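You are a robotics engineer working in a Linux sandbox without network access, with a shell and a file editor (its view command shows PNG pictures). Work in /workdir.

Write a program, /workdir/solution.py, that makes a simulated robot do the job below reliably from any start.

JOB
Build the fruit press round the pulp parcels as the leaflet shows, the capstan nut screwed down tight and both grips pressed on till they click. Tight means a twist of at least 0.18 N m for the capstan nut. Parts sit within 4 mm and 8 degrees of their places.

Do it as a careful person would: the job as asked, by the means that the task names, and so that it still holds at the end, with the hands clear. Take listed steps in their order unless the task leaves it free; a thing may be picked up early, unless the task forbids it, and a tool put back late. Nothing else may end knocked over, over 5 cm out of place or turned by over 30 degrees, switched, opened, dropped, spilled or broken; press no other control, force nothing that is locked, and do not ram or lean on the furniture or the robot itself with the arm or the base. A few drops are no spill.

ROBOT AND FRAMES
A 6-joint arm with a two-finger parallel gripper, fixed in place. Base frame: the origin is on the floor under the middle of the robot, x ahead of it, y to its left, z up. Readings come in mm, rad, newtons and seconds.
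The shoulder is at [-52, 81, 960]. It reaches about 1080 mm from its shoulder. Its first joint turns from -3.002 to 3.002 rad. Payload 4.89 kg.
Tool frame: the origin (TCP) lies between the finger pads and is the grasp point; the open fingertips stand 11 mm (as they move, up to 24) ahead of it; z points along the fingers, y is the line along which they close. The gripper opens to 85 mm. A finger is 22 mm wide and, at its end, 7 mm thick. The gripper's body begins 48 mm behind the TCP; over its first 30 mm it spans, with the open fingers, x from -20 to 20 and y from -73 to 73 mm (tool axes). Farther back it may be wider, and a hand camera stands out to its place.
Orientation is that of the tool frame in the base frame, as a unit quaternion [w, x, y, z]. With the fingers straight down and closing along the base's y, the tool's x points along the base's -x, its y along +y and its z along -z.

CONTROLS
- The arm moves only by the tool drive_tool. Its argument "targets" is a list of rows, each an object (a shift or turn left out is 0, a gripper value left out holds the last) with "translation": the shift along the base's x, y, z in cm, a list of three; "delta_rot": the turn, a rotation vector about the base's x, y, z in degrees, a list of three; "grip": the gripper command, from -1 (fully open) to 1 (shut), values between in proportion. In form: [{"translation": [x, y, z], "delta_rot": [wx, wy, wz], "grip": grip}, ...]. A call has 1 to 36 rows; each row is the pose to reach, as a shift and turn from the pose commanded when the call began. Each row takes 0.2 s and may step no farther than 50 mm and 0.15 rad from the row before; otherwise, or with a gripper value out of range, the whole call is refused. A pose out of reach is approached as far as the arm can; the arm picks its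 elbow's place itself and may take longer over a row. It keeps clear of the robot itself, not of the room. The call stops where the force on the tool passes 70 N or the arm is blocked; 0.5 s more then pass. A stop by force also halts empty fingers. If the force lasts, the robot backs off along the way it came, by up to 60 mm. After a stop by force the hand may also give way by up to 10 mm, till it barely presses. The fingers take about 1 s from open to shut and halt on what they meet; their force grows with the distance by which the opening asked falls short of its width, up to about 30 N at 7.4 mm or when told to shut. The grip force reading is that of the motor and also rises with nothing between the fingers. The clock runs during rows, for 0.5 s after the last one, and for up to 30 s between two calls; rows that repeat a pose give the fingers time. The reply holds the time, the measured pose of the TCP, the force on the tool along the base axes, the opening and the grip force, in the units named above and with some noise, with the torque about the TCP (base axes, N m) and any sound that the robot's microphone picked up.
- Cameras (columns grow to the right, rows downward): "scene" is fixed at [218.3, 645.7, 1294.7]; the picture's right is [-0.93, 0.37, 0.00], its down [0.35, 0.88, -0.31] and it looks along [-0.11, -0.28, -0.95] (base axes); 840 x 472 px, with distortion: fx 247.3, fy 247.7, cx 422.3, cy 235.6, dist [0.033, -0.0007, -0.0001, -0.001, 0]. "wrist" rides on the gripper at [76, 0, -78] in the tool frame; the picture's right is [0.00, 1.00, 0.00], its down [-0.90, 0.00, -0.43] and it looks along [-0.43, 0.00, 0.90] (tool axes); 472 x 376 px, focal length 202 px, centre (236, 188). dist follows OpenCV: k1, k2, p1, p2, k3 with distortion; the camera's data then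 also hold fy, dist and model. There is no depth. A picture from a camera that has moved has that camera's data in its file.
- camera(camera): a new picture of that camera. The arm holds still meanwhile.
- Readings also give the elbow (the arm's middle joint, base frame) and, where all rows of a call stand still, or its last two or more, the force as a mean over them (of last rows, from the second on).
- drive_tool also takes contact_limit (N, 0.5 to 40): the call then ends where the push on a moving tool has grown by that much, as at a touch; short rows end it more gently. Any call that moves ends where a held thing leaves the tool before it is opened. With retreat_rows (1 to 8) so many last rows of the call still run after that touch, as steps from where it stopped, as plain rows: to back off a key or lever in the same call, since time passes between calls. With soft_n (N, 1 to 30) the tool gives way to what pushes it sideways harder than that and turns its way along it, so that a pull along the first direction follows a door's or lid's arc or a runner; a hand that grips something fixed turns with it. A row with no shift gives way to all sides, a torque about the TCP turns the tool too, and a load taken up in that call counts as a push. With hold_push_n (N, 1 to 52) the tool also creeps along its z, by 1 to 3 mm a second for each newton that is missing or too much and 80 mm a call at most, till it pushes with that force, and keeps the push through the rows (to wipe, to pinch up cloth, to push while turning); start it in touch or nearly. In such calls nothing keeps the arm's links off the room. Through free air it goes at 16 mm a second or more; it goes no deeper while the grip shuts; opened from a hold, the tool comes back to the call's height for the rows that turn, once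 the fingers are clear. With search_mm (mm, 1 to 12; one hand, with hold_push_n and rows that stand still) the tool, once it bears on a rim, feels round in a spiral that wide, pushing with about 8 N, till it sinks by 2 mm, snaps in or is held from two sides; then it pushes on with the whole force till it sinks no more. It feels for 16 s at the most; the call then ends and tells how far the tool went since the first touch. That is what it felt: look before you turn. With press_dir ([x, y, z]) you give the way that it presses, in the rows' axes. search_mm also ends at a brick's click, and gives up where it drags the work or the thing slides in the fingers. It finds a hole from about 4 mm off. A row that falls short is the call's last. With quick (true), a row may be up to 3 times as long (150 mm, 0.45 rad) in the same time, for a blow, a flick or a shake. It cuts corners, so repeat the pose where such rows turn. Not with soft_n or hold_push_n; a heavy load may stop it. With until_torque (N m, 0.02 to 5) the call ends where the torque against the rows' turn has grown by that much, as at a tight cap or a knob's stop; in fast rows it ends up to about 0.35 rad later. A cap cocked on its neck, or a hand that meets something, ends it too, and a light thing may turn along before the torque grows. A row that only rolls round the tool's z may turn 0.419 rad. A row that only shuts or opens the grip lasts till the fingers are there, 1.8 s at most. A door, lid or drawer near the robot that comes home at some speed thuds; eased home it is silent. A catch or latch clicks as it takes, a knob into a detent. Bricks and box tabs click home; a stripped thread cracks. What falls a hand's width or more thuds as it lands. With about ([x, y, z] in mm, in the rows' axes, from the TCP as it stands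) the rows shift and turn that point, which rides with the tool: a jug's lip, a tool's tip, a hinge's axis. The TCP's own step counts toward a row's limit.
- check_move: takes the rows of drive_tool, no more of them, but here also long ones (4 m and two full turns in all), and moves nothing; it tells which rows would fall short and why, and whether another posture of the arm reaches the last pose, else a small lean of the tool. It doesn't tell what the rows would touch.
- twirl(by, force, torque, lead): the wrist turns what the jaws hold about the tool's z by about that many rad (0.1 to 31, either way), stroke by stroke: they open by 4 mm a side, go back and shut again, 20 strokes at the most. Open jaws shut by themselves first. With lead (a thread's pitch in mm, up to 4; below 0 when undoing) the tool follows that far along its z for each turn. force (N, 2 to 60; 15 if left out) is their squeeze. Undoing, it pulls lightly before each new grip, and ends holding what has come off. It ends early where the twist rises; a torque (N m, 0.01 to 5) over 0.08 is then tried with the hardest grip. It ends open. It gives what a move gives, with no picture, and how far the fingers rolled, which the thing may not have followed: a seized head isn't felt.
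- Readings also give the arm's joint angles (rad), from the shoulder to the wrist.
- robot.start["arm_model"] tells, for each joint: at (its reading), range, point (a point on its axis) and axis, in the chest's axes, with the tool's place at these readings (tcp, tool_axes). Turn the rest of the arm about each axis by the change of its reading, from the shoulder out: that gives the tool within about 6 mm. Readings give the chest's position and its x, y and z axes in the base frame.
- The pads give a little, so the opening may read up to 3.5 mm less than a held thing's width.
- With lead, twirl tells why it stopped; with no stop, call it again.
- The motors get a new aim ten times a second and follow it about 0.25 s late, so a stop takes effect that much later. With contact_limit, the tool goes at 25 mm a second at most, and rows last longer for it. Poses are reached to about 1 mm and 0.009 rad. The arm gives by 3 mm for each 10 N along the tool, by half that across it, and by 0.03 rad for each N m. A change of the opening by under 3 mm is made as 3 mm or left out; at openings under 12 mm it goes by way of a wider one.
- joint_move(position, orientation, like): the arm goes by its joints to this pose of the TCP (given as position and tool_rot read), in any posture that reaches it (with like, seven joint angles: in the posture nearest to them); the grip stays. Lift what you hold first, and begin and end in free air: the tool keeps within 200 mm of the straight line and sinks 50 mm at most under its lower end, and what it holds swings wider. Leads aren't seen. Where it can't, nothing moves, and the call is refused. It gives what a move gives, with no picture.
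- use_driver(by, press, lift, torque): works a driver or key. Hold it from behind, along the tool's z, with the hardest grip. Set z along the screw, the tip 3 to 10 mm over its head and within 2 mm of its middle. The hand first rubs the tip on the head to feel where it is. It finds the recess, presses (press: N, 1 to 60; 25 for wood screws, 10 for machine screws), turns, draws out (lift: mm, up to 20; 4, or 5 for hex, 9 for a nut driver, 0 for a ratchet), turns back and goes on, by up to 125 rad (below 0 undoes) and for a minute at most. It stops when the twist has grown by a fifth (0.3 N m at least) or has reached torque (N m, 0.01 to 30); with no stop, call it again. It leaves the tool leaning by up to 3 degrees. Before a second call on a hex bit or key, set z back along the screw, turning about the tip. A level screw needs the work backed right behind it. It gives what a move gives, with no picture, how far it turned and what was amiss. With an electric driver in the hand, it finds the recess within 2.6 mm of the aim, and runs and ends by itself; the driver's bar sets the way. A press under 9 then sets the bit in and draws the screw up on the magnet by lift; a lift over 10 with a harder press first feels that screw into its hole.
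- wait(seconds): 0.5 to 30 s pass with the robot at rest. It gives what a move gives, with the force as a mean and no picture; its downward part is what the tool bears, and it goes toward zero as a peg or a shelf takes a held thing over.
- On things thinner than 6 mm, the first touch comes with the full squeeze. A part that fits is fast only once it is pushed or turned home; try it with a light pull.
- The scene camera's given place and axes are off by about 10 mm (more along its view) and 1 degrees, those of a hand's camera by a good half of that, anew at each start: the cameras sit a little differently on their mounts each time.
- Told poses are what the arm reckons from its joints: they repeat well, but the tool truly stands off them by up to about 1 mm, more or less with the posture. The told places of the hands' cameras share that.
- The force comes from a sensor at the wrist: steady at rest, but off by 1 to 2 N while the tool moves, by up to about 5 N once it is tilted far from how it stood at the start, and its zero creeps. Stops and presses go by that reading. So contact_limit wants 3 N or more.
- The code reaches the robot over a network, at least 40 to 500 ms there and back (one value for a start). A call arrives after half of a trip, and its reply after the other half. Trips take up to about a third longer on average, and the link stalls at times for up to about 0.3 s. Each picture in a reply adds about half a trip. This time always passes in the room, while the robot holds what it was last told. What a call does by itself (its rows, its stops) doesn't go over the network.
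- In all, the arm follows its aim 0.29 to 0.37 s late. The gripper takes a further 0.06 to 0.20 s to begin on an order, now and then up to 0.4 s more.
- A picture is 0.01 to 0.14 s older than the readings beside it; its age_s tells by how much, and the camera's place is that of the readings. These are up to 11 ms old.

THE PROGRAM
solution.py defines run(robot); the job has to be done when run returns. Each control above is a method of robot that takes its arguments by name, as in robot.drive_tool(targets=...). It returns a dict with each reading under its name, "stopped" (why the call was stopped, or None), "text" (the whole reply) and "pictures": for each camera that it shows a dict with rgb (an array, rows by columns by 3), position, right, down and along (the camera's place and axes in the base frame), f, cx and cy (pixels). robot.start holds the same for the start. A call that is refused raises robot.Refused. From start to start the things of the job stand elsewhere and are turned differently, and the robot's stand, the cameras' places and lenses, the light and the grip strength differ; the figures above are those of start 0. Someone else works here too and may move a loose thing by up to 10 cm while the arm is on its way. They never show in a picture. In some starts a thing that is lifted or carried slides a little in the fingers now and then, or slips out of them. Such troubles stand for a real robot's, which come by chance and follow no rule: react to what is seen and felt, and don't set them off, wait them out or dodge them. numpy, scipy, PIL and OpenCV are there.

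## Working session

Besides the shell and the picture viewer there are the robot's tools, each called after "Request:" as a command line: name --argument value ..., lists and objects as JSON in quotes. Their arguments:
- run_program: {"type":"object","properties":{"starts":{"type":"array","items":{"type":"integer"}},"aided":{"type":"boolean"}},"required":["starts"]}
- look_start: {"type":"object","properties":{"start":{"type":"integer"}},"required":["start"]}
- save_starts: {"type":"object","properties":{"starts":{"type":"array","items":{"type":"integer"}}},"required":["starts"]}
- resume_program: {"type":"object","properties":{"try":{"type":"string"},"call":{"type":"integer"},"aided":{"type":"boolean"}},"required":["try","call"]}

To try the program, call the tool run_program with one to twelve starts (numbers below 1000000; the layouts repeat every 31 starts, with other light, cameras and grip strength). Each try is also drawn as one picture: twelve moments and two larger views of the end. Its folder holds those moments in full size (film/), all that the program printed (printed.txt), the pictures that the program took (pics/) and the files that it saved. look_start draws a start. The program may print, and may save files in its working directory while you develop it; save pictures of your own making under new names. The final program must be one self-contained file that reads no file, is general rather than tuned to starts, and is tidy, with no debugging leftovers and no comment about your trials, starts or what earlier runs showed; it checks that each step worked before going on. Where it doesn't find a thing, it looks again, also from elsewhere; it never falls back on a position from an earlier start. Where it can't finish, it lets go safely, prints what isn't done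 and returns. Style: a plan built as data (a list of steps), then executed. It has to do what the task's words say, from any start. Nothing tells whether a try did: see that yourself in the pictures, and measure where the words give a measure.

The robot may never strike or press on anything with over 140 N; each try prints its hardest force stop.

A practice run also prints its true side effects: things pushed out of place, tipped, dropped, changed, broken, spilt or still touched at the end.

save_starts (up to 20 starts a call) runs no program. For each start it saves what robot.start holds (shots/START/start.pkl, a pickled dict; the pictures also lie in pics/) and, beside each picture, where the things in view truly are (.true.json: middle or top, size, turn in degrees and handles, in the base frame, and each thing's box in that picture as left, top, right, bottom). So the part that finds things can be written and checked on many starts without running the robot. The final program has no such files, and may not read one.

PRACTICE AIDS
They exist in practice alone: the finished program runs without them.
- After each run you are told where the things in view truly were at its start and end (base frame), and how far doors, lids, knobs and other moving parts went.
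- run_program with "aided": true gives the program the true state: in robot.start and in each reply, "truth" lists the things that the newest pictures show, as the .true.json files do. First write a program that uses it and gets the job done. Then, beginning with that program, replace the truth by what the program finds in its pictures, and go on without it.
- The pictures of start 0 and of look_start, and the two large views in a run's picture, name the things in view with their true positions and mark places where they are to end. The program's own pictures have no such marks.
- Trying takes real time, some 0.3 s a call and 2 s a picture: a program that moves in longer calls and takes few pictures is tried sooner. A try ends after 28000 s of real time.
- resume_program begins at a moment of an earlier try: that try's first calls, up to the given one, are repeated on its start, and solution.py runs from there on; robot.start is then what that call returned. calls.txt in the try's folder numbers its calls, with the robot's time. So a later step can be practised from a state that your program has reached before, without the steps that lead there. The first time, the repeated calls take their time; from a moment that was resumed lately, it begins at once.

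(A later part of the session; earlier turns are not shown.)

```bash
cd /workdir && cat src/a_geom.py src/b_parts.py
```

```text
"""Builds the fruit press: finds the parts with the wrist camera and fits them in the leaflet's order."""
import itertools
import re
from collections import namedtuple
from functools import cached_property, lru_cache

import cv2
import numpy as np
from numpy.linalg import inv as inverse
from scipy.spatial import ConvexHull, cKDTree
from scipy.spatial.transform import Rotation

# ---------------------------------------------------------------- poses (4 x 4, mm and rad)

DEG = np.pi / 180
AHEAD, LEFT, UP = np.eye(3)


def shift(x=0.0, y=0.0, z=0.0):
    pose = np.eye(4)
    pose[:3, 3] = x, y, z
    return pose


def turn(x=0.0, y=0.0, z=0.0):
    pose = np.eye(4)
    pose[:3, :3] = cv2.Rodrigues(np.array([x, y, z], float))[0]
    return pose


def twist(six):
    return shift(*six[:3]) @ turn(*six[3:6])


def apply(pose, points):
    return np.asarray(points, float) @ pose[:3, :3].T + pose[:3, 3]


def rotvec(pose):
    return Rotation.from_matrix(pose[:3, :3]).as_rotvec()


def heading(pose):
    return np.arctan2(pose[1, 0], pose[0, 0])


def wrap(angle):
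    return (angle + np.pi) % (2 * np.pi) - np.pi


def norm(vector):
    return np.linalg.norm(vector, axis=-1)


def unit(vector):
    return vector / np.maximum(norm(vector), 1e-9)[..., None]


def about(point, change):
    """A change of pose made about a point."""
    return shift(*point) @ change @ shift(*-np.asarray(point))


def levelling(direction):
    """The least turn that makes this direction point up."""
    axis = np.cross(direction, UP)
    return turn(*unit(axis + (1e-8, 0, 0)) * np.arctan2(norm(axis), direction[2]))


def directions(count):
    """Directions spread evenly all round."""
    z, angle = 1 - (2 * np.arange(count) + 1) / count, np.arange(count) * np.pi * (3 - np.sqrt(5))
    return np.c_[np.sqrt(1 - z * z) * np.cos(angle), np.sqrt(1 - z * z) * np.sin(angle), z]


def gap(a, b):
    """Level distance between the origins of two poses."""
    return norm(a[:2, 3] - b[:2, 3])


def near(a, b, distance, angle):
    """Whether two poses differ by less than this distance and this angle."""
    return norm(a[:3, 3] - b[:3, 3]) < distance and (a[:3, :3] * b[:3, :3]).sum() > 1 + 2 * np.cos(angle)


def mean_pose(poses):
    changes = inverse(poses[0]) @ np.array(poses)
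    return poses[0] @ twist(np.mean([[*change[:3, 3], *rotvec(change)] for change in changes], 0))


# ---------------------------------------------------------------- shapes made of convex solids

def box(x0, x1, y0, y1, z0, z1):
    return np.array(list(itertools.product((x0, x1), (y0, y1), (z0, z1))), float)


def arc(radius, start=0.0, end=360.0, count=37):
    angles = np.linspace(start, end, count) * DEG
    return radius * np.c_[np.cos(angles), np.sin(angles)]


def prism(outline, *heights):
    return np.array([(x, y, z) for z in heights for x, y in outline], float)


def lathe(profile, x=0.0, y=0.0, count=37):
    return np.vstack([prism(arc(r, count=count)[:-1] + (x, y), z) for r, z in profile])


def ring(radius, z, x=0.0, y=0.0):
    return prism(arc(radius, count=int(np.clip(2 * radius, 13, 73))) + (x, y), z)


def spun(solid, degrees):
    return apply(turn(z=degrees * DEG), solid)


def faces_of(solid):
    faces = ConvexHull(solid).equations
    return faces[np.unique(faces.round(4), axis=0, return_index=True)[1]]


def depth_outside(solids_faces, points):
    """About how far each point lies outside the nearest of the convex solids; below 0 inside."""
    return np.min([(points @ faces[:, :-1].T + faces[:, -1]).max(1) for faces in solids_faces], 0)


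class Shape:
    """Convex solids; hollow ones hide nothing, unseen ones only take up room; lines lie on top faces, bands on sides."""

    def __init__(self, solids, hollow=(), lines=(), bands=(), unseen=(), crease=28.0, step=2.0):
        self.solids, self.filled = list(solids) + list(hollow), list(solids) + list(unseen)
        self.faces = [faces_of(solid) for solid in solids]
        self.corners = np.vstack(self.solids + list(lines) + list(bands))
        edges, first = [], 0
        for solid in self.solids:
            hull = ConvexHull(solid)
            for one, others in enumerate(hull.neighbors):
                for other in others[others > one]:
                    left, right = hull.equations[one, :3], hull.equations[other, :3]
                    if left @ right < 0.9999:
                        ends = np.intersect1d(hull.simplices[one], hull.simplices[other])
                        edges.append((*(ends + first), *left, *right, left @ right < np.cos(crease * DEG)))
            first += len(solid)
        for number, line in enumerate([*lines, *bands]):
            facing = [UP if number < len(lines) else np.cross(run, UP) for run in np.diff(line, axis=0)]
            edges += [(first + i, first + i + 1, *normal, *normal, True) for i, normal in enumerate(facing)]
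            first += len(line)
        edges = np.array(edges)
        ends = edges[:, :2].astype(int)
        lengths = norm(self.corners[ends[:, 1]] - self.corners[ends[:, 0]])
        counts = np.maximum(1, np.round(lengths / step)).astype(int)
        self.share = np.concatenate([(np.arange(n) + 0.5) / n for n in counts])[:, None]
        self.ends, edges = np.repeat(ends, counts, 0), np.repeat(edges, counts, 0)
        start, end = self.corners[self.ends[:, 0]], self.corners[self.ends[:, 1]]
        self.points = start + self.share * (end - start)
        self.tangents = (end - start) / norm(end - start)[:, None]
        self.left, self.right, self.sharp = edges[:, 2:5], edges[:, 5:8], edges[:, 8] > 0
        self.middle = (self.corners.min(0) + self.corners.max(0)) / 2
        self.radius = norm(self.corners - self.middle).max()

    @cached_property
    def skin(self):
        """Points spread over the whole surface."""
        cell = 3.0 if self.radius < 200 else 12.0
        points = [self.points]
        for solid in self.filled:
            for triangle in solid[ConvexHull(solid).simplices]:
                count = int(norm(triangle - np.roll(triangle, 1, 0)).max() / cell) + 1
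                points.append(np.array([(i, j, count - i - j) for i in range(count + 1)
                                        for j in range(count + 1 - i)]) @ triangle / count)
        points = np.vstack(points)
        return points[np.unique(np.round(points / cell), axis=0, return_index=True)[1]]

    @cached_property
    def skin_tree(self):
        return cKDTree(self.skin)

    @cached_property
    def hull(self):
        return self.corners[ConvexHull(self.corners).vertices]

    @cached_property
    def centre_of_mass(self):
        grid = np.random.default_rng(0).uniform(self.corners.min(0), self.corners.max(0), (20000, 3))
        return grid[depth_outside(self.faces, grid) < 0].mean(0)

    def settle(self, ups):
        """For each direction that points up when the shape is let go on a table, the one that does at rest."""
        corners = self.hull - self.centre_of_mass
        for step in np.r_[np.full(500, 1.0), np.linspace(1, 0, 60)] * DEG:
            lever = corners[(ups @ corners.T).argmin(1)]
            ups = unit(ups + step * unit(lever - (lever * ups).sum(1, keepdims=True) * ups))
        return ups

    def edges_facing(self, eye):
        """Indices of the edge points that lie on a crease or on the outline, seen from the eye."""
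        rays = eye - self.points
        left, right = (rays * self.left).sum(1) > 0, (rays * self.right).sum(1) > 0
        return np.flatnonzero((left != right) | (self.sharp & left))

    def hides(self, eye, points, swell):
        """Which points the solids, swollen by so many mm, hide from the eye."""
        hidden = np.zeros(len(points), bool)
        rays = points - eye
        along = np.clip(rays @ (self.middle - eye) / (rays * rays).sum(1), 0, 1)
        near = np.flatnonzero(norm(eye + along[:, None] * rays - self.middle) < self.radius + 3)
        for faces in self.faces if len(near) else ():
            start = points[near] @ faces[:, :3].T + faces[:, 3] - swell
            slope = faces[:, :3] @ eye + faces[:, 3] - swell - start
            cross = -start / np.where(np.abs(slope) < 1e-9, 1e-9, slope)
            enter = np.where(slope < 0, cross, 0).max(1).clip(0)
            leave = np.where(slope >= 0, cross, 1).min(1)
            hidden[near] |= enter < leave
        return hidden


def hand_solids(opening):
    """The gripper's pads and links at this opening, then its body and camera, in the tool frame."""
    side = opening / 2
    reach = np.sqrt(57.5 ** 2 - (side - 5.7) ** 2)
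    swing = np.arctan2(37, 44) - np.arctan2(side - 5.7, reach)
    tip, joint = reach - 33.2, np.array([side + 7.5, reach - 77.5])
    outer = joint + (18, -6.5)
    knuckle = np.array([30.6, -83.5]) + turn(z=swing)[:2, :2] @ (31.5, -3.7)

    def link(half_width, *pivots):
        return [(x, *(pivot + rim)) for x in (-half_width, half_width)
                for pivot in pivots for rim in arc(6.5, 0, 315, 8)]

    pad = [(x, side + y, tip + z) for x in (-11, 11) for y, z in ((0, 0), (7, 0), (13, -30), (13, -38), (0, -38))]
    finger = [pad, link(13.5, joint, outer), link(19.5, joint, np.array([13.2, -77.5])),
              link(13.5, outer, knuckle), link(8, knuckle, np.array([30.6, -83.5]))]
    camera = [(x, y, z) for y in (-15, 15) for x, z in ((68, -93), (93, -81), (105, -106), (80, -118))]
    stalk = [(x, y, z) for y in (-7, 7) for x, z in ((30, -136), (30, -122), (80, -100), (80, -114))]
    body = [np.vstack([box(-16, 16, -22, 22, -50, -48), box(-16, 16, -41, 41, -92, -76)]),
            lathe([(39, -290), (39, -98), (30, -88)], count=13), box(-57, -30, -19, 19, -126, -83), camera, stalk]
    fingers = [np.array(part) * (1, sign, 1) for part in finger for sign in (1, -1)]
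    return fingers + [np.array(part, float) for part in body]


# ---------------------------------------------------------------- the parts, each in its own frame

FLOOR, SPINDLE_TOP = 56.0, 212.0
EYE_X, EYE_Y, EYE_TOP, STAVE = 83.7, 11.6, 80.0, 25.0
PIN_X, ARM_TOP, PIN_TOP = 55.5, 10.2, 25.0
PRONG = 29.0


def pan_shape():
    lug = [(x, y, z) for y in (-7, 7) for x, z in ((70.8, FLOOR), (79.2, FLOOR), (79.2, 64.2), (74.2, 64.2))]
    rib = [(x, y, z) for x in (61.2, 72.3) for y, z in ((-1.3, FLOOR), (1.3, FLOOR), (0, 64.7))]
    spout = [(side * x, -y, z) for side in (1, -1)
             for x, y, z in ((16.7, 97, 65), (13.7, 97, 54), (11.1, 127, 56.2), (9.1, 127, 48))]
    spindle = lathe([(6.9, FLOOR), (6.9, 208), (4.5, SPINDLE_TOP)], count=25)
    leg = np.vstack([lathe([(7, 10)], 98, 0, 9), lathe([(8, 52)], 78, 0, 9)])
    feet = [spun(solid, 45 + 90 * k) for solid in (lathe([(13, 0), (8, 12)], 98, 0, 9), leg) for k in range(4)]
    return Shape([spindle, np.array(spout)] + [spun(lug, 45 + 90 * k) for k in range(4)] + [spun(rib, 0), spun(rib, 180)],
                 hollow=[lathe([(94, 52.8), (98.4, 67.1)], count=73)], lines=[ring(94.3, 67.1)],
                 unseen=feet + [lathe([(94, 52), (94, FLOOR)])])


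def washer_shape(radius, thickness, hub, height):
    return Shape([lathe([(radius, 0), (radius, thickness)], count=49), lathe([(hub, thickness), (hub, height)])],
                 lines=[ring(7.8, height)], step=1.5)


def parcel_shape():
    def outline(inset):
        start = np.arcsin((19.6 + inset) / (55.5 - inset)) / DEG
        bow = arc(55.5 - inset, start, 180 - start, 21)
        return np.vstack([bow, [(bow[-1, 0] + 3.6, 14.5 + inset), (bow[0, 0] - 3.6, 14.5 + inset)]]) - (0, 35)
    layers = ((3.7, 0), (1.1, 1.8), (0, 6.1))
    return Shape([np.vstack([prism(outline(inset), z, 58 - z) for inset, z in layers])], crease=80)


def half_shape():
    def stave(k):
        start, end = 90 + STAVE * k - 10.75 - 1.6 * (k == -3), 90 + STAVE * k + 10.75 + 1.6 * (k == 3)
        return prism(np.vstack([arc(69.3, start, end, 5), arc(60.6, end, start, 2)]) - (0, 40), 0, 84.8)
    eyes = [lathe([(8.5, 56.1), (8.5, EYE_TOP)], x, EYE_Y - 40, 25) for x in (EYE_X, -EYE_X)]
    return Shape([stave(k) for k in range(-3, 4)] + eyes,
                 lines=[ring(5.7, EYE_TOP, x, EYE_Y - 40) for x in (EYE_X, -EYE_X)],
                 bands=[prism(arc(71.05, 2.55, 177.45, 29) - (0, 40), z) for z in (14.65, 28.4, 61.85, 74.65)])


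def board_shape():
    def tooth(*section):
        return np.array([(x, y, z) for y in (-8.1, 8.1) for x, z in section], float)
    outer = tooth((38.6, 29.2), (39.7, 35), (42.3, 35), (42.3, 29.2))
    return Shape([prism(arc(58, 1.5, 178.5, 25) - (0, 29.5), 0, 11.5), box(-42.3, 42.3, -8.1, 8.1, 11.5, 29.2),
                  tooth((-9.1, 29.2), (-8.8, 35), (8.8, 35), (9.1, 29.2)), outer, outer * (-1, 1, 1)])


def nut_shape():
    ends = [lathe([(radius, low), (radius, high)], x, 0, 21) for x in (PIN_X, -PIN_X)
            for radius, low, high in ((10.8, 0, ARM_TOP), (3.2, ARM_TOP, PIN_TOP))]
    return Shape([lathe([(14.7, 0), (14.7, 28)]), box(-PIN_X, PIN_X, -6.9, 6.9, 0.1, ARM_TOP - 0.1)] + ends,
                 lines=[ring(7.5, 28)], step=1.5)


def staple_shape():
    prongs = [lathe([(1.2, 0), (2.4, 2.5), (2.4, PRONG)], x, 0, 17) for x in (EYE_Y, -EYE_Y)]
    return Shape([box(-17.3, 17.3, -3.6, 3.6, PRONG, 50)] + prongs, step=1.0)


SHAPES = {
    "pan": pan_shape(),
    "disc": washer_shape(58.5, 3.5, 12.4, 36),
    "parcel": parcel_shape(),
    "half": half_shape(),
    "staple": staple_shape(),
    "holder": Shape([box(-30, 30, -35, 35, 0, 20)]),
    "board": board_shape(),
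    "block": Shape([box(-45.8, 45.8, -11.85, 11.85, 0.2, 23.7)]),
    "plate": washer_shape(42, 5.9, 15.9, 18),
    "nut": nut_shape(),
    "grip": Shape([lathe([(9.6, 0), (10.55, 14), (11.7, 30.5), (11.4, 36), (9.55, 41.3)], count=25)], crease=40, step=1.0),
}
SHAPES["bowl"] = Shape(SHAPES["pan"].solids[:1], hollow=SHAPES["pan"].solids[-1:], lines=[ring(94.3, 67.1)])
RACK_SEATS = [shift(0, y, 4) for y in (20, -20)]
SHAPES["rack"] = Shape(SHAPES["holder"].solids + [apply(seat, SHAPES["staple"].solids[0]) for seat in RACK_SEATS])
SHAPES["leaflet"] = Shape([np.array([(x, y, z) for y in (-217, 217) for x, z in ((0, 0), (147, 273), (190, 0))], float)], step=9)

# How many times a part looks the same in a turn about its z axis; round ones count as ROUND.
ROUND = 24
SYMMETRY = {"disc": ROUND, "plate": ROUND, "grip": ROUND, "block": 2, "staple": 2, "nut": 2, "rack": 2, "holder": 2}
# How a part lies on the table where it does not stand on its base.
LYING = {"grip": shift(0, 21, 9.6) @ turn(x=86.1 * DEG)}
# Turns that put another face up and still leave a part the same.
FLIPS = {"parcel": [about((0, 0, 29), turn(y=np.pi))],
         "block": [about((0, 0, 11.95), turn(x=k * np.pi / 2)) for k in (1, 2, 3)]}
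# Changes of pose that leave a part's outline much the same.
LOOKALIKES = {"half": [shift(y=-40) @ turn(z=side * STAVE * DEG) @ shift(y=40) for side in (1, -1)],
              "grip": [inverse(LYING["grip"]) @ turn(z=np.pi) @ LYING["grip"]]}
# Colours as (mean, spread) of log red/green, log green/blue and log red, all relative to the table top.
RED = ((0.95, 0.06, -0.15), (0.33, 0.08, 0.5))
PINE = ((0.26, 0.43, 0.0), (0.07, 0.11, 0.28))
BRASS = ((0.32, 1.1, 0.0), (0.14, 0.3, 0.35))
IRON = ((0.05, -0.03, -1.25), (0.07, 0.09, 0.36))
COLOURS = {
    "pan": [RED],
    "nut": [RED],
    "parcel": [((0.14, 0.21, 0.05), (0.045, 0.055, 0.22))],
    "half": [((0.37, 0.5, -0.3), (0.07, 0.12, 0.38)), ((0.15, 0.12, -1.25), (0.12, 0.18, 0.25))],
    "board": [PINE],
    "holder": [PINE],
    "rack": [PINE, BRASS],
    "staple": [BRASS],
    "block": [((0.42, 0.32, -0.6), (0.075, 0.09, 0.36))],
    "plate": [IRON],
    "grip": [((0.46, 0.38, 0.0), (0.12, 0.17, 0.2))],
    "leaflet": [((0.45, 0.2, -0.3), (0.17, 0.17, 0.6)), ((0.2, 0.2, -0.1), (0.05, 0.1, 0.5))],
}


def coloured(kind):
    """The solids that have the part's colour: all but the pan's spindle and the staple's prongs."""
    return SHAPES[kind].solids[{"pan": slice(1, None), "staple": slice(1)}.get(kind, slice(None))]


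def lying(kind):
    return LYING.get(kind, np.eye(4))


def alike(kind, pose):
    """The poses, turned about its z axis, in which the part looks just the same."""
    count = SYMMETRY.get(kind, 1)
    return [pose @ turn(z=2 * np.pi * k / count) for k in range(count)]


def tidiest(kind, pose):
    """Of the poses in which the part looks just the same, the one nearest to how it is laid out."""
    poses = alike(kind, pose) if kind in LYING else [pose] + [pose @ flip for flip in FLIPS.get(kind, ())]
    return max(poses, key=lambda same: same[2, :3] @ lying(kind)[2, :3])


@lru_cache(maxsize=None)
def rests_of(kind):
    """The directions in a part that point up when it rests on a table, on one side or another."""
    rests = [lying(kind)[2, :3]]
    for up in SHAPES[kind].settle(directions(150)):
        if (np.array(rests) @ up).max() < np.cos(12 * DEG):
            rests.append(up)
    return np.array(rests)
```

```bash
cd /workdir && cat src/c_fit.py src/d_find.py
```

```text
# ---------------------------------------------------------------- fitting shapes to pictures

class View:
    """A wrist picture with the told place of its camera and the state of the hand."""

    def __init__(self, picture, tool, opening):
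        self.rgb = np.ascontiguousarray(picture["rgb"])
        self.focal, self.centre = picture["f"], np.array([picture["cx"], picture["cy"]]) - 0.5
        self.told = shift(*picture["position"])
        axes = np.c_[picture["right"], picture["down"], picture["along"]]
        self.told[:3, :3] = Rotation.from_matrix(axes).as_matrix()
        self.camera, self.tool, self.opening = self.told, tool, opening
        self.hand = Shape(hand_solids(opening)[:10], step=50)
        mix = np.array([[0.3, 0.5, 0.2], [0.8, -0.8, 0], [0, 0.6, -0.6]], np.float32)
        self.tones = self.rgb.astype(np.float32) @ mix.T
        self.maps = {}

    def project(self, points, camera=None):
        local = apply(inverse(self.camera if camera is None else camera), points)
        return local[..., :2] / np.maximum(local[..., 2:], 1.0) * self.focal + self.centre

    def inside(self, pixels, margin=3):
        return ((pixels > margin) & (pixels < np.array(self.rgb.shape[1::-1]) - 1 - margin)).all(-1)

    def on_level(self, pixels, z):
        """Where the rays through these pixels meet the level plane at height z."""
        flat = (np.asarray(pixels, float) - self.centre) / self.focal
        rays = np.concatenate([flat, np.ones_like(flat[..., :1])], -1) @ self.camera[:3, :3].T
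        return self.camera[:3, 3] + rays * (z - self.camera[2, 3]) / np.minimum(rays[..., 2:], -1e-3)

    def visible(self, shape, pose, others=()):
        """Indices of the shape's edge points that this picture should show."""
        eye = self.camera[:3, 3]
        index = shape.edges_facing(apply(inverse(pose), eye))
        index = index[self.inside(self.project(apply(pose, shape.points[index])))]
        screens = [(shape, pose, -0.15), (self.hand, self.tool, 1.2)] + [(*other, 0.3) for other in others]
        for screen, place, swell in screens:
            points = apply(inverse(place) @ pose, shape.points[index])
            index = index[~screen.hides(apply(inverse(place), eye), points, swell)]
        return index

    def find_edges(self, points, tangents, reach):
        """Looks across each expected edge; gives the best edge's pixel, the normal and the edge's contrast."""
        pixels = self.project(points)
        along = self.project(points + 0.5 * tangents) - pixels
        foreshortened = norm(along) < 0.1 * self.focal / norm(points - self.camera[:3, 3])
        along /= norm(along)[:, None] + 1e-9
        normals = along[:, ::-1] * (1, -1)
        offsets = np.arange(-np.ceil(reach) - 1.5, np.ceil(reach) + 1.6, 0.5)
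        grid = pixels[:, None] + offsets[:, None] * normals[:, None]
        profile = sum(cv2.remap(self.tones, (grid + side * along[:, None]).astype(np.float32), None,
                                cv2.INTER_CUBIC, borderMode=cv2.BORDER_REPLICATE) for side in (-1, 0, 1)) / 3
        slope = norm(profile[:, 2:] - profile[:, :-2])
        before, here, after = slope[:, :-2], slope[:, 1:-1], slope[:, 2:]
        offsets = offsets[2:-2]
        merit = np.where((here >= before) & (here > after), np.sqrt(here), 0) * np.exp(-(offsets / reach) ** 2)
        best = (np.arange(len(points)), merit.argmax(1))
        bend = np.minimum(before[best] - 2 * here[best] + after[best], -1e-6)
        offset = offsets[best[1]] + np.clip(0.25 * (before[best] - after[best]) / bend, -0.5, 0.5)
        contrast = np.where((merit[best] > 0) & ~foreshortened, here[best], 0)
        return pixels + offset[:, None] * normals, normals, contrast


def fit_edges(scene, spread, reaches):
    """Finds the numbers x, each expected within its spread of 0, that lay the shapes on the pictures' edges.

    scene(x) lists (view, camera pose, shape, shape's pose, other shapes that may hide it).
    Gives x, the share of the expected edge points that were found and their count.
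    """
    spread = np.asarray(spread, float)
    x, agreement, count = np.zeros(len(spread)), 0.0, 0
    for reach in reaches:
        found = []
        for view, camera, shape, pose, others in scene(x):
            view.camera = camera
            index = view.visible(shape, pose, others)
            found.append((index, *view.find_edges(apply(pose, shape.points[index]),
                                                  shape.tangents[index] @ pose[:3, :3].T, reach))
                         if len(index) else (index, np.zeros((0, 2)), np.zeros((0, 2)), np.zeros(0)))
        contrast = np.concatenate([entry[3] for entry in found])
        count = len(contrast)
        if count < 12:
            return x, 0.0, count
        trust = contrast ** 2 / (contrast ** 2 + 8.0 ** 2)

        def misses(values):
            return np.concatenate([((view.project(apply(pose, shape.points[index]), camera) - pixels) * normals).sum(1)
                                   for (view, camera, shape, pose, _), (index, pixels, normals, _)
                                   in zip(scene(values), found)])

        miss = misses(x)
        slopes = np.array([(misses(x + 1e-3 * step) - miss) * 1e3 for step in np.diag(spread)]).T
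        change, scale = np.zeros(len(x)), max(0.35, 0.25 * reach)
        for _ in range(6):
            weight = trust / (1 + ((miss + slopes @ change) / scale) ** 2) / (3 * scale) ** 2
            normal = slopes.T @ (slopes * weight[:, None]) + np.eye(len(x))
            change = -np.linalg.solve(normal, slopes.T @ (weight * miss) + x / spread)
        x = x + change * spread
        agreement = np.mean(trust * (np.abs(miss + slopes @ change) < 0.7))
    return x, agreement, count


# ---------------------------------------------------------------- finding parts in pictures

class Thing:
    """Something on the table or on the press, with the pose it is believed to have and the place it was fitted to."""

    def __init__(self, kind, pose, score=1.0):
        self.kind, self.pose, self.score = kind, pose, score
        self.shape, self.place = SHAPES[kind], np.eye(4)

    @property
    def middle(self):
        return apply(self.pose, self.shape.middle)

    @property
    def top(self):
        return apply(self.pose, self.shape.hull)[:, 2].max()

    @property
    def bottom(self):
        return apply(self.pose, self.shape.hull)[:, 2].min()

    @property
    def lean(self):
        """How far the part is tipped from the way it is laid out."""
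        return np.arccos(min(1.0, self.pose[2, :3] @ lying(self.kind)[2, :3]))


def screens(things):
    return [(thing.shape, thing.pose) for thing in things]


def nudged(pose, dx, dy, dz, yaw, roll=0.0, pitch=0.0):
    moved = turn(roll, pitch, yaw) @ pose
    moved[:3, 3] = pose[:3, 3] + (dx, dy, dz)
    return moved


def silhouette(view, solids, pose, corner=(0, 0), size=None):
    mask = np.zeros(view.rgb.shape[:2] if size is None else (size, size), np.float32)
    for solid in solids:
        outline = np.clip(view.project(apply(pose, solid)) - corner, -4000, 4000)
        cv2.fillConvexPoly(mask, cv2.convexHull((outline * 8).astype(np.int32)), 1.0, cv2.LINE_8, 3)
    return mask


def fringe(mask, width):
    return cv2.dilate(mask, cv2.getStructuringElement(cv2.MORPH_ELLIPSE, (2 * width + 1,) * 2)) - mask


def table_tint(view):
    """The commonest nearly grey tint in the picture, as log red/green and log green/blue."""
    logs = np.log(view.rgb[:230].reshape(-1, 3) + 4.0)
    tints = -np.diff(logs[(logs[:, 1] > 4.3) & (logs.max(1) < 5.5)])
    counts, bins, _ = np.histogram2d(*tints.T, bins=50, range=[(-0.25, 0.25)] * 2)
    peak = np.unravel_index(cv2.GaussianBlur(counts, None, 1.5).argmax(), counts.shape)
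    return bins[list(peak)] + 0.005


class Finder:
    """Finds parts that rest on the table, by colour, outline and edges."""

    def __init__(self, table, tint):
        self.table, self.tint, self.top = table, tint, faces_of(arc(2000))

    def likeness(self, view, kind):
        """How much each pixel looks like the part, from 0 to 1, and NaN where the hand is in the way."""
        if kind not in view.maps:
            logs = np.log(view.rgb.astype(np.float32) + 4)
            tint = -np.diff(logs) - self.tint.astype(np.float32)
            free = cv2.dilate(silhouette(view, hand_solids(view.opening)[:11], view.tool), np.ones((5, 5))) == 0
            grey = free & (np.abs(tint).max(-1) < 0.06) & (logs[..., 1] > 4.2)
            light = logs[..., 0] - (np.median(logs[..., 0][grey]) if grey.any() else 5.1)
            if kind == "table":
                like = (np.abs(tint).max(-1) < 0.11) & (light > -1.0)
            elif kind == "disc":
                dots = cv2.morphologyEx(light, cv2.MORPH_BLACKHAT, np.ones((7, 7)))
                plain = (np.abs(cv2.blur(tint, (5, 5)) - (0.04, 0.01)).max(-1) < 0.09) & (cv2.blur(light, (7, 7)) > -0.6)
                like = np.clip(cv2.blur(cv2.dilate(dots, np.ones((7, 7))) * plain, (5, 5)) * 4 - 0.25, 0, 1)
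            else:
                colour = np.dstack([tint, light])
                like = np.max([1 / (1 + ((((colour - mean) / spread) ** 2).sum(-1) / 6) ** 3)
                               for mean, spread in COLOURS[kind]], 0)
            view.maps[kind] = np.where(free, like, np.nan).astype(np.float32)
        return view.maps[kind]

    def at_points(self, views, kind, points):
        """The likeness at a grid of points in the room, averaged over the pictures that show them."""
        values = np.array([cv2.remap(self.likeness(view, kind), view.project(points).astype(np.float32), None,
                                     cv2.INTER_NEAREST, borderValue=np.nan) for view in views])
        return np.nansum(values, 0) / (np.isfinite(values).sum(0) + 0.3)

    def grid(self, centre, span, height, cell=3.0):
        steps = np.arange(-span, span, cell)
        x, y = np.meshgrid(centre[0] + steps, centre[1] + steps)
        return np.dstack([x, y, np.full_like(x, self.table + height)])

    def resting(self, kind, point, yaw):
        return shift(point[0], point[1], self.table) @ turn(z=yaw) @ lying(kind)

    def find_top(self, views, centre):
        """Outlines the table top, so that the floor is not taken for a part."""
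        points = self.grid(centre, 900, 0, 6.0)
        bare = cv2.morphologyEx((self.at_points(views, "table", points) > 0.6).astype(np.uint8), cv2.MORPH_OPEN, np.ones((5, 5)))
        _, labels, stats, _ = cv2.connectedComponentsWithStats(bare)
        if len(stats) > 1:
            outline = points[labels == 1 + stats[1:, cv2.CC_STAT_AREA].argmax(), :2].astype(np.float32)
            self.top = faces_of(cv2.approxPolyDP(cv2.convexHull(outline), 6, True)[:, 0])

    def likely_spots(self, views, kind, centre, span, count, heights=None):
        """The places where a patch of the part's colour and size stands out."""
        extent = np.ptp(apply(lying(kind), SHAPES[kind].corners), axis=0)
        size = 0.11 * np.sqrt(extent[0] * extent[1])
        points, patch = 0.0, -np.inf
        for height in heights or [{"pan": FLOOR, "disc": 3}.get(kind, 0.6 * extent[2])]:
            level = self.grid(centre, span, height)
            over_top = depth_outside([self.top], level[..., :2].reshape(-1, 2)).reshape(level.shape[:2]) < 0
            like = (self.at_points(views, kind, level) * over_top).astype(np.float32)
            blob = cv2.GaussianBlur(like, None, size) - cv2.GaussianBlur(like, None, 2.2 * size)
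            points, patch = np.where((blob > patch)[..., None], level, points), np.maximum(blob, patch)
        peaks = (patch >= cv2.dilate(patch, np.ones((int(3 * size),) * 2))) & (patch > 0.05)
        peaks &= norm(points[..., :2] - SHOULDER[:2]) < FARTHEST
        return points[peaks][np.argsort(-patch[peaks])][:count]

    def shown(self, view, kind, point):
        """The share of the point's surroundings that the picture shows."""
        around = np.asarray(point) + prism(arc(0.7 * SHAPES[kind].radius, count=13), 0)[None]
        return np.isfinite(cv2.remap(self.likeness(view, kind), view.project(around).astype(np.float32), None,
                                     cv2.INTER_NEAREST, borderValue=np.nan)).mean()

    def best_views(self, views, kind, point, least=0.6):
        """The pictures that show the surroundings of the point, the clearest first."""
        ranked = []
        for view in views:
            ray = view.camera[:3, 3] - point
            shown = self.shown(view, kind, point)
            if shown > least:
                ranked.append((shown ** 3 * ray[2] / (ray @ ray), view))
        return [view for _, view in sorted(ranked, key=lambda entry: -entry[0])]

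    def sweep(self, view, kind, point):
        """Slides and turns the part's outline over the picture near the point; gives the best distinct poses."""
        shape = SHAPES[kind]
        scale = view.focal / norm(view.camera[:3, 3] - point)
        centre = view.project(point).round()
        half, play = int(1.5 * shape.radius * scale) + 8, int((8 + 0.4 * min(shape.radius, 100)) * scale) + 2
        patch = cv2.warpAffine(self.likeness(view, kind), np.c_[np.eye(2), half + play - centre], (2 * (half + play) + 1,) * 2,
                               flags=cv2.INTER_NEAREST, borderValue=np.nan)
        patch = np.nan_to_num(patch, nan=0.3)
        repeats = 1 if kind in LYING else SYMMETRY.get(kind, 1)
        tries = []
        for yaw in np.arange(0, 2 * np.pi / repeats, 10 * DEG if repeats < ROUND else 7):
            pose = self.resting(kind, point, yaw)
            mask = silhouette(view, coloured(kind), pose, centre - half, 2 * half + 1)
            rim = fringe(mask, max(2, int(7 * scale)))
            match = cv2.matchTemplate(patch, mask / (mask.sum() + 1) - rim / (rim.sum() + 1), cv2.TM_CCORR)
            _, score, _, spot = cv2.minMaxLoc(match)
            moved = view.on_level([centre, centre + spot - play], point[2])
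            tries.append((score, shift(*moved[1] - moved[0]) @ pose))
        scores = np.array([score for score, _ in tries])
        peaks = np.flatnonzero((scores >= np.roll(scores, 1)) & (scores >= np.roll(scores, -1))
                               & (scores > max(0.25, scores.max() - 0.12)))
        return [tries[i][1] for i in sorted(peaks, key=lambda i: -scores[i])[:3]]

    def contrast(self, view, kind, pose):
        """How much more the inside of the part's outline looks like it than the fringe outside does."""
        like, mask = self.likeness(view, kind), silhouette(view, coloured(kind), pose)
        inner, outer = (like[(area > 0) & np.isfinite(like)] for area in (mask, fringe(mask, 4)))
        return inner.mean() - outer.mean() if len(inner) and len(outer) else 0.0

    def rated(self, views, kind, pose):
        """The part that fits the pictures near this pose, scored by its edges and its colour."""
        fitted, agreement, _ = refine(views, kind, pose, (8, 8, 0.7, 0.15), (6, 4, 3, 2, 1.5))
        if agreement < 0.6 and SHAPES[kind].radius > 50:
            fitted, agreement, _ = max((fitted, agreement, 0), refine(views, kind, pose, (14, 14, 0.7, 0.2), (15, 12, 9, 6, 3, 1.5)),
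                                       key=lambda fit: fit[1])
        contrast = np.mean([self.contrast(view, kind, fitted) for view in views])
        return Thing(kind, fitted, agreement + 0.5 * contrast if agreement > 0.3 and contrast > 0.2 else 0.0)

    def best_fit(self, views, kind, poses):
        """The best scoring part near one of these poses or near a pose that looks like it."""
        best = max((self.rated(views, kind, pose) for pose in poses), key=lambda thing: thing.score)
        for _ in range(3 if best.score else 0):
            rivals = [self.rated(views, kind, best.pose @ change) for change in LOOKALIKES.get(kind, ())]
            rival = max([best] + rivals, key=lambda thing: thing.score)
            if rival is best:
                break
            best = rival
        return best

    def find(self, views, kind, centre, span, count=9):
        """Everything within the span of the centre that may be such a part, the likeliest first."""
        found = []
        for spot in self.likely_spots(views, kind, centre, span, count):
            chosen = self.best_views(views, kind, spot)[:3]
            poses = self.sweep(chosen[0], kind, spot) if chosen else []
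            if poses:
                found.append(self.best_fit(chosen, kind, poses))
        return sorted((thing for thing in found if thing.score > 0.55), key=lambda thing: -thing.score)

    def blank_out(self, view, kind, things):
        """Leaves the known things that have the part's colour out of the picture."""
        like = self.likeness(view, kind)
        for thing in things:
            mask = (silhouette(view, thing.shape.solids, thing.pose) > 0) & np.isfinite(like)
            if mask.any() and like[mask].mean() > 0.2:
                like[cv2.dilate(mask.astype(np.uint8), np.ones((5, 5))) > 0] = np.nan

    def match_outlines(self, view, kind, point, attitudes):
        """Slides the part's outline in each attitude over the picture; gives the scores and the rays to the best places."""
        shape, solids, half, play = SHAPES[kind], coloured(kind), 30, 14
        zoom = 22 * norm(view.camera[:3, 3] - point) / (view.focal * shape.radius)
        centre = view.project(point)
        like = cv2.GaussianBlur(np.nan_to_num(self.likeness(view, kind), nan=0.3), None, 0.4 / zoom)
        patch = cv2.warpAffine(like, np.c_[zoom * np.eye(2), half + play - zoom * centre], (2 * (half + play) + 1,) * 2, borderValue=0.3)
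        corners = (np.vstack(solids) - shape.middle) @ attitudes[:, :3, :3].transpose(0, 2, 1) + point
        outlines = (8 * np.clip(half + zoom * (view.project(corners) - centre), -500, 500)).astype(np.int32)
        splits, scores, pixels = np.cumsum([len(solid) for solid in solids])[:-1], [], []
        for outline in outlines:
            mask = np.zeros((2 * half + 1,) * 2, np.float32)
            for piece in np.split(outline, splits):
                cv2.fillConvexPoly(mask, cv2.convexHull(piece), 1.0, cv2.LINE_8, 3)
            rim = fringe(mask, 3)
            _, score, _, spot = cv2.minMaxLoc(cv2.matchTemplate(patch, mask / (mask.sum() + 1) - rim / (rim.sum() + 1), cv2.TM_CCORR))
            scores.append(score)
            pixels.append(centre + (np.array(spot) - play) / zoom)
        return np.array(scores), unit(view.on_level(pixels, 0.0) - view.camera[:3, 3])

    def tumbled_poses(self, views, kind, point):
        """Poses near the point, any side up, in which the part's outline matches the pictures; the best first."""
        shape, rests = SHAPES[kind], rests_of(kind)
        ups = np.vstack([rests, directions(60)])
        if SYMMETRY.get(kind) == ROUND:
            ups = ups[np.unique(np.round(np.arccos(ups[:, 2]) / (10 * DEG)), return_index=True)[1]]
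        attitudes = np.array([turn(z=yaw * DEG) @ levelling(up) for up in ups for yaw in range(0, 360, 15)])
        scores, rays = map(np.array, zip(*(self.match_outlines(view, kind, point, attitudes) for view in views)))
        eyes = np.array([view.camera[:3, 3] for view in views])[:, None, :, None]
        across = np.eye(3) - rays[..., None] * rays[..., None, :]
        middles = np.linalg.solve(across.sum(0) + 1e-3 * np.eye(3), (across @ eyes).sum(0) + 1e-3 * point[:, None])
        scores = scores.mean(0) - 0.5 * norm((across @ (middles - eyes))[..., 0]).mean(0) / shape.radius
        poses = []
        for index in np.argsort(-scores)[:150]:
            pose = tidiest(kind, shift(*middles[index, :, 0]) @ attitudes[index] @ shift(*-shape.middle))
            pose = raised(pose, max(0, self.table - apply(pose, shape.hull)[:, 2].min()))
            same = alike(kind, pose)
            if scores[index] > 0.15 and not any(near(one, other, np.inf, 20 * DEG) for one in same for other in poses[:12]):
                poses.append(pose)
        return poses[:12]

    def rated_freely(self, views, kind, pose, known, spread=(6, 6, 6, 0.2, 0.2, 0.2), reaches=(8, 6, 4, 3, 2, 1.5)):
        """The part that fits the pictures near this pose, free to tip, scored by its edges and its colour."""
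        shape = SHAPES[kind]
        middle = apply(pose, shape.middle)
        nearby = [other for other in known if norm(other.middle - middle) < other.shape.radius + shape.radius + 50]

        def scene(x):
            return [(view, view.camera, shape, about(middle, twist(x)) @ pose, screens(nearby)) for view in views]
        x, agreement, _ = fit_edges(scene, spread, reaches)
        pose = about(middle, twist(x)) @ pose
        contrast = np.mean([self.contrast(view, kind, pose) for view in views])
        thing = Thing(kind, pose)
        sunk = max(0, self.table - 2 - thing.bottom)
        at_rest = thing.bottom < self.table + 6 and (rests_of(kind) @ pose[2, :3]).max() > np.cos(15 * DEG)
        steady = at_rest or any(touch(thing, other) for other in nearby)
        thing.score = agreement + 0.5 * contrast - 0.03 * sunk - (0 if steady else 0.25) if contrast > 0.15 else 0.0
        return thing

    def find_fallen(self, views, kind, centre, span, known):
        """The likeliest such part round the centre, whichever way it lies and whatever it lies on."""
        for view in views:
            self.blank_out(view, kind, known)
        found = [Thing(kind, np.eye(4), 0.0)]
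        found += [self.rated_freely(self.best_views(views, kind, thing.middle, 0.2)[:3], kind, thing.pose, known)
                  for thing in self.find(views, kind, centre, span, 3) if kind != "staple"]
        for spot in self.likely_spots(views, kind, centre, span, 4, (6, 20, 40, 65, 95, 125, 150, 175, 200)):
            chosen = self.best_views(views, kind, spot, 0.2)[:3]
            if len(chosen) > 1 and max(thing.score for thing in found) < 0.95:
                found += [self.rated_freely(chosen, kind, pose, known) for pose in self.tumbled_poses(chosen, kind, spot)]
        best = max(found, key=lambda thing: thing.score)
        for _ in range(3 if best.score else 0):
            rivals = [self.rated_freely(views, kind, best.pose @ change, known) for change in LOOKALIKES.get(kind, ())]
            best = max([best] + rivals, key=lambda thing: thing.score)
        best.pose = tidiest(kind, best.pose)
        if best.score and best.lean < 12 * DEG:
            level = about(best.middle, levelling(best.pose[:3, :3] @ lying(kind)[2, :3])) @ best.pose
            level = self.rated_freely(views, kind, level, known, (3, 3, 3, 1e-6, 1e-6, 0.1), (4, 3, 2, 1.5))
            best = level if level.score > best.score - 0.08 else best
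        if best.bottom < self.table + 2.5:
            best.pose = raised(best.pose, self.table - best.bottom)
        return best

    def find_leaflet(self, views, pan):
        """The leaflet's stand behind the pan, told by its three rows of four drawings."""
        out = bearing(pan[:3, 3])
        centre = pan[:3, 3] + 250 * np.array([np.cos(out), np.sin(out), 0])
        rows = [(back, cv2.GaussianBlur(self.at_points(views, "leaflet", self.grid(centre, 600, height, 6.0)), None, 1.5))
                for back, height in ((22, 41), (64, 119), (105, 195))]
        best = (0.2, None)
        for yaw in out + np.arange(-60, 61, 3) * DEG:
            total = np.zeros((100, 100))
            for back, like in rows:
                for side in range(-4, 5):
                    x, y = 50 + np.round(turn(z=yaw)[:2, :2] @ (back, 52.5 * side) / 6).astype(int)
                    total += like[y:y + 100, x:x + 100] * (1 / 12 if side % 2 else -1 / 15)
            if total.max() > best[0]:
                y, x = np.unravel_index(total.argmax(), total.shape)
                best = (total.max(), self.resting("leaflet", centre + (6 * x - 300, 6 * y - 300, 0), yaw))
        return None if best[1] is None else Thing("leaflet", best[1], best[0])


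def refine(views, kind, pose, spread, reaches, others=()):
    """Shifts a part and turns it (with four spreads, about the upright only) until its edges fit the pictures."""
    def scene(x):
        return [(view, view.camera, SHAPES[kind], nudged(pose, *x), others) for view in views]
    x, agreement, count = fit_edges(scene, spread, reaches)
    return nudged(pose, *x), agreement, count


def touch(one, other):
    """Whether two things are so close that one may be resting on the other."""
    return other.shape.skin_tree.query(apply(inverse(other.pose) @ one.pose, one.shape.skin[::2]))[0].min() < 7


def overlap(one, other):
    """Whether two things would take up the same room."""
    if norm(one.middle - other.middle) > one.shape.radius + other.shape.radius:
        return False
    return any((depth_outside(a.shape.faces, apply(inverse(a.pose) @ b.pose, b.shape.skin[::3])) < -1.5).mean() > 0.03
               for a, b in ((one, other), (other, one))) or norm(one.middle - other.middle) < 12


def choose(candidates, wanted, known):
    """Picks the best candidates, as many of each kind as are wanted, that leave room for each other."""
    chosen = []
    for thing in sorted(candidates, key=lambda thing: -thing.score):
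        if (sum(other.kind == thing.kind for other in chosen) < wanted.count(thing.kind)
                and not any(overlap(thing, other) for other in known + chosen)):
            chosen.append(thing)
    return chosen
```

```bash
cd /workdir && cat src/e_arm.py
```

```text
# ---------------------------------------------------------------- the arm

SHOULDER = np.array([60.0, 0.0, 960.0])
UPPER_ARM, FOREARM, WRIST_SIDE, WRIST_LINK, TOOL_LENGTH = 425.0, 392.0, 134.0, 100.0, 242.0
ROLL_LIMIT, FARTHEST = 2.92, 1150.0
FINGERS_DOWN = turn(y=np.pi)


class Trouble(Exception):
    """A step can't be done."""


class Setback(Trouble):
    """Something went wrong that another go may mend."""


def wrist_axes(position, pointing):
    """The wrist's centre, the axis of the lifting joints and the wrist's middle link, for a TCP and finger direction."""
    centre = position - TOOL_LENGTH * pointing
    x, y, _ = centre - SHOULDER
    swivel = np.arctan2(y, x) - np.arcsin(min(1.0, WRIST_SIDE / np.hypot(x, y)))
    side = np.array([-np.sin(swivel), np.cos(swivel), 0.0])
    link = np.cross(pointing, side)
    return centre, side, link / norm(link)


class Posture:
    """How the arm stands, elbow up, with the tool at a pose."""

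    def __init__(self, tool):
        centre, side, link = wrist_axes(tool[:3, 3], tool[:3, 2])
        wrist = centre - WRIST_LINK * link - WRIST_SIDE * side
        span = norm(wrist - SHOULDER)
        self.roll = np.arctan2(np.cross(-link, tool[:3, 0]) @ tool[:3, 2], -link @ tool[:3, 0])
        self.slack = UPPER_ARM + FOREARM - span
        self.possible = self.slack > 2.5 and span > 260 and abs(self.roll) < ROLL_LIMIT and abs(tool[:3, 2] @ side) < 0.86
        out = (wrist - SHOULDER) / span
        ahead = (span ** 2 + UPPER_ARM ** 2 - FOREARM ** 2) / (2 * span)
        elbow = SHOULDER + ahead * out + np.sqrt(max(0.0, UPPER_ARM ** 2 - ahead ** 2)) * np.cross(out, side)
        corner = wrist + WRIST_SIDE * side
        self.links = [(elbow - 5 * side, wrist - 40 * side, 42), (elbow + 35 * side, wrist + 30 * side, 42),
                      (wrist - 40 * side, corner, 42), (corner - 35 * link, centre, 42), (elbow, elbow + 160 * side, 65)]


def bearing(point):
    return np.arctan2(point[1] - SHOULDER[1], point[0] - SHOULDER[0])


def distance_out(point):
    return norm(np.asarray(point)[:2] - SHOULDER[:2])


def polar(angle, radius, z):
    return np.array([SHOULDER[0] + radius * np.cos(angle), radius * np.sin(angle), z])


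def hand_pose(point, yaw, tilt=0.0):
    """The tool at a point, its camera on the side away from yaw, its fingers tilted towards yaw."""
    return shift(*point) @ turn(z=yaw) @ turn(y=-tilt) @ FINGERS_DOWN


def raised(pose, by):
    return shift(z=by) @ pose


def within_reach(pose):
    """The pose, drawn in towards the robot as far as it has to be."""
    for _ in range(12):
        lack = 2.7 - Posture(pose).slack
        if lack < 0.1:
            break
        pose = shift(*(SHOULDER - polar(bearing(pose[:3, 3]), lack, SHOULDER[2]))) @ pose
    return pose


def path(start, end, step=45.0):
    """Poses from start to end that swing round the robot and keep the last joint within its range."""
    ends = [np.array([bearing(pose[:3, 3]), distance_out(pose[:3, 3]), pose[2, 3], *pose[:3, 2], Posture(pose).roll])
            for pose in (start, end)]

    def at(share):
        blend = ends[0] + share * (ends[1] - ends[0])
        pose = shift(*polar(*blend[:3]))
        pointing = blend[3:6] / norm(blend[3:6])
        link = wrist_axes(pose[:3, 3], pointing)[2]
        pose[:3, :3] = np.c_[-link, np.cross(link, pointing), pointing]
        return within_reach(pose @ turn(z=blend[6]))

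    probes = [at(share) for share in np.linspace(0, 1, 9)]
    rows = 8 * max(max(norm(a[:3, 3] - b[:3, 3]) / step, norm(rotvec(inverse(a) @ b)) / 0.125)
                   for a, b in zip(probes, probes[1:]))
    count = max(1, int(np.ceil(rows)))
    return [at((i + 1) / count) for i in range(count)]


class Arm:
    """The robot's controls in terms of poses, with the latest readings."""

    def __init__(self, robot):
        self.robot = robot
        self.mount_error, self.clicks, self.dropped = np.eye(4), 0, False
        self.read(robot.start)
        self.aim, self.doubt, self.asked_opening = self.tool, 1.0, self.opening
        self.mounts = [inverse(self.tool) @ View(robot.start["pictures"]["wrist"], self.tool, self.opening).told]

    def read(self, reply):
        w, x, y, z = reply["tool_rot"]
        self.tool = shift(*reply["position"])
        self.tool[:3, :3] = Rotation.from_quat([x, y, z, w]).as_matrix()
        self.opening, self.stopped = reply["opening"], reply.get("stopped")
        self.clicks += bool(re.search(r"heard:.*(snap|click)", reply.get("text", "")))
        self.dropped |= "left the tool" in (self.stopped or "")

    @property
    def gripping(self):
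        return self.opening > self.asked_opening + 2.5

    @property
    def mount(self):
        """The camera's told pose in the tool frame, averaged to get rid of the readings' rounding."""
        return mean_pose(self.mounts)

    def look(self):
        view = View(self.robot.camera(camera="wrist")["pictures"]["wrist"], self.tool, self.opening)
        if len(self.mounts) < 20:
            self.mounts.append(inverse(self.tool) @ view.told)
        self.tool = view.tool = view.told @ inverse(self.mount)
        view.camera = view.told @ self.mount_error
        return view

    def follow(self, poses, opening=None, **options):
        """Drives through the poses; tells whether it got to the last one."""
        for first in range(0, len(poses), 36):
            batch = poses[first:first + 36]
            rows = [{"translation": ((pose[:3, 3] - self.aim[:3, 3]) / 10).tolist(),
                     "delta_rot": (rotvec(pose @ inverse(self.aim)) / DEG).tolist()} for pose in batch]
            if opening is not None:
                rows[0]["grip"], self.asked_opening = float(np.clip(1 - opening / 42.5, -1, 1)), opening
            try:
                self.read(self.robot.drive_tool(targets=rows, **options))
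            except self.robot.Refused as refusal:
                raise Setback(f"a move was refused: {refusal}") from refusal
            if self.stopped:
                self.forget_aim(batch[0] if norm(rotvec(inverse(batch[0]) @ batch[-1])) < 0.02 else self.tool)
                return False
            self.aim = batch[-1]
        return True

    def forget_aim(self, turned_like=None):
        """After a stop, takes the measured place for the commanded one."""
        self.aim, self.doubt = (self.tool if turned_like is None else turned_like).copy(), 4.0
        self.aim[:3, 3] = self.tool[:3, 3]

    def move(self, *targets, opening=None, step=45.0):
        """Goes through free air to each target in turn."""
        poses = [self.aim]
        for target in targets:
            poses += path(poses[-1], target, step)
        if not self.follow(poses[1:], opening):
            raise Setback("the arm was stopped: " + self.stopped)
        gain = max(0.15, self.doubt / (self.doubt + 1))
        offset = inverse(self.aim) @ self.tool
        self.aim, self.doubt = self.aim @ twist(gain * np.r_[offset[:3, 3], rotvec(offset)]), gain

    def feel(self, target, limit, slow_start=0.0, slow_end=6.0):
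        """Goes straight to the target, slowest at both ends; tells whether something pushed back on the way."""
        start, length = self.aim, norm(target[:3, 3] - self.aim[:3, 3])
        change, done, poses = rotvec(target @ inverse(start)), 0.0, []
        while done < length or not poses:
            done += 1.5 if done < slow_start or done > length - slow_end - 5 else 5.0
            share = min(1.0, done / max(length, 1e-6))
            poses.append(turn(*share * change) @ start)
            poses[-1][:3, 3] = start[:3, 3] + share * (target[:3, 3] - start[:3, 3])
        return not self.follow(poses, contact_limit=limit)

    def press_down(self, force, **options):
        """Bears down with this force for a second, or for as long as a search takes."""
        before = self.aim
        self.follow([before] * 5, hold_push_n=force, press_dir=[0, 0, -1], **options)
        self.forget_aim(before)

    def twirl(self, **options):
        """Turns what is between the fingers; tells whether it got tight."""
        self.read(self.robot.twirl(**options))
        self.asked_opening = self.opening
        self.forget_aim()
        return "torque" in (self.stopped or "")

    def set_opening(self, opening):
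        self.follow([self.aim], opening)

    def rest(self):
        self.read(self.robot.wait(seconds=0.5))

    def aimed_at(self, point, yaw, elevation, distance):
        """The tool pose from which the camera looks at the point, towards yaw and down by the elevation."""
        camera = shift(*point) @ turn(z=yaw) @ turn(y=elevation + np.pi / 2) @ turn(z=np.pi / 2) @ shift(z=-distance)
        return camera @ inverse(self.mount)
```

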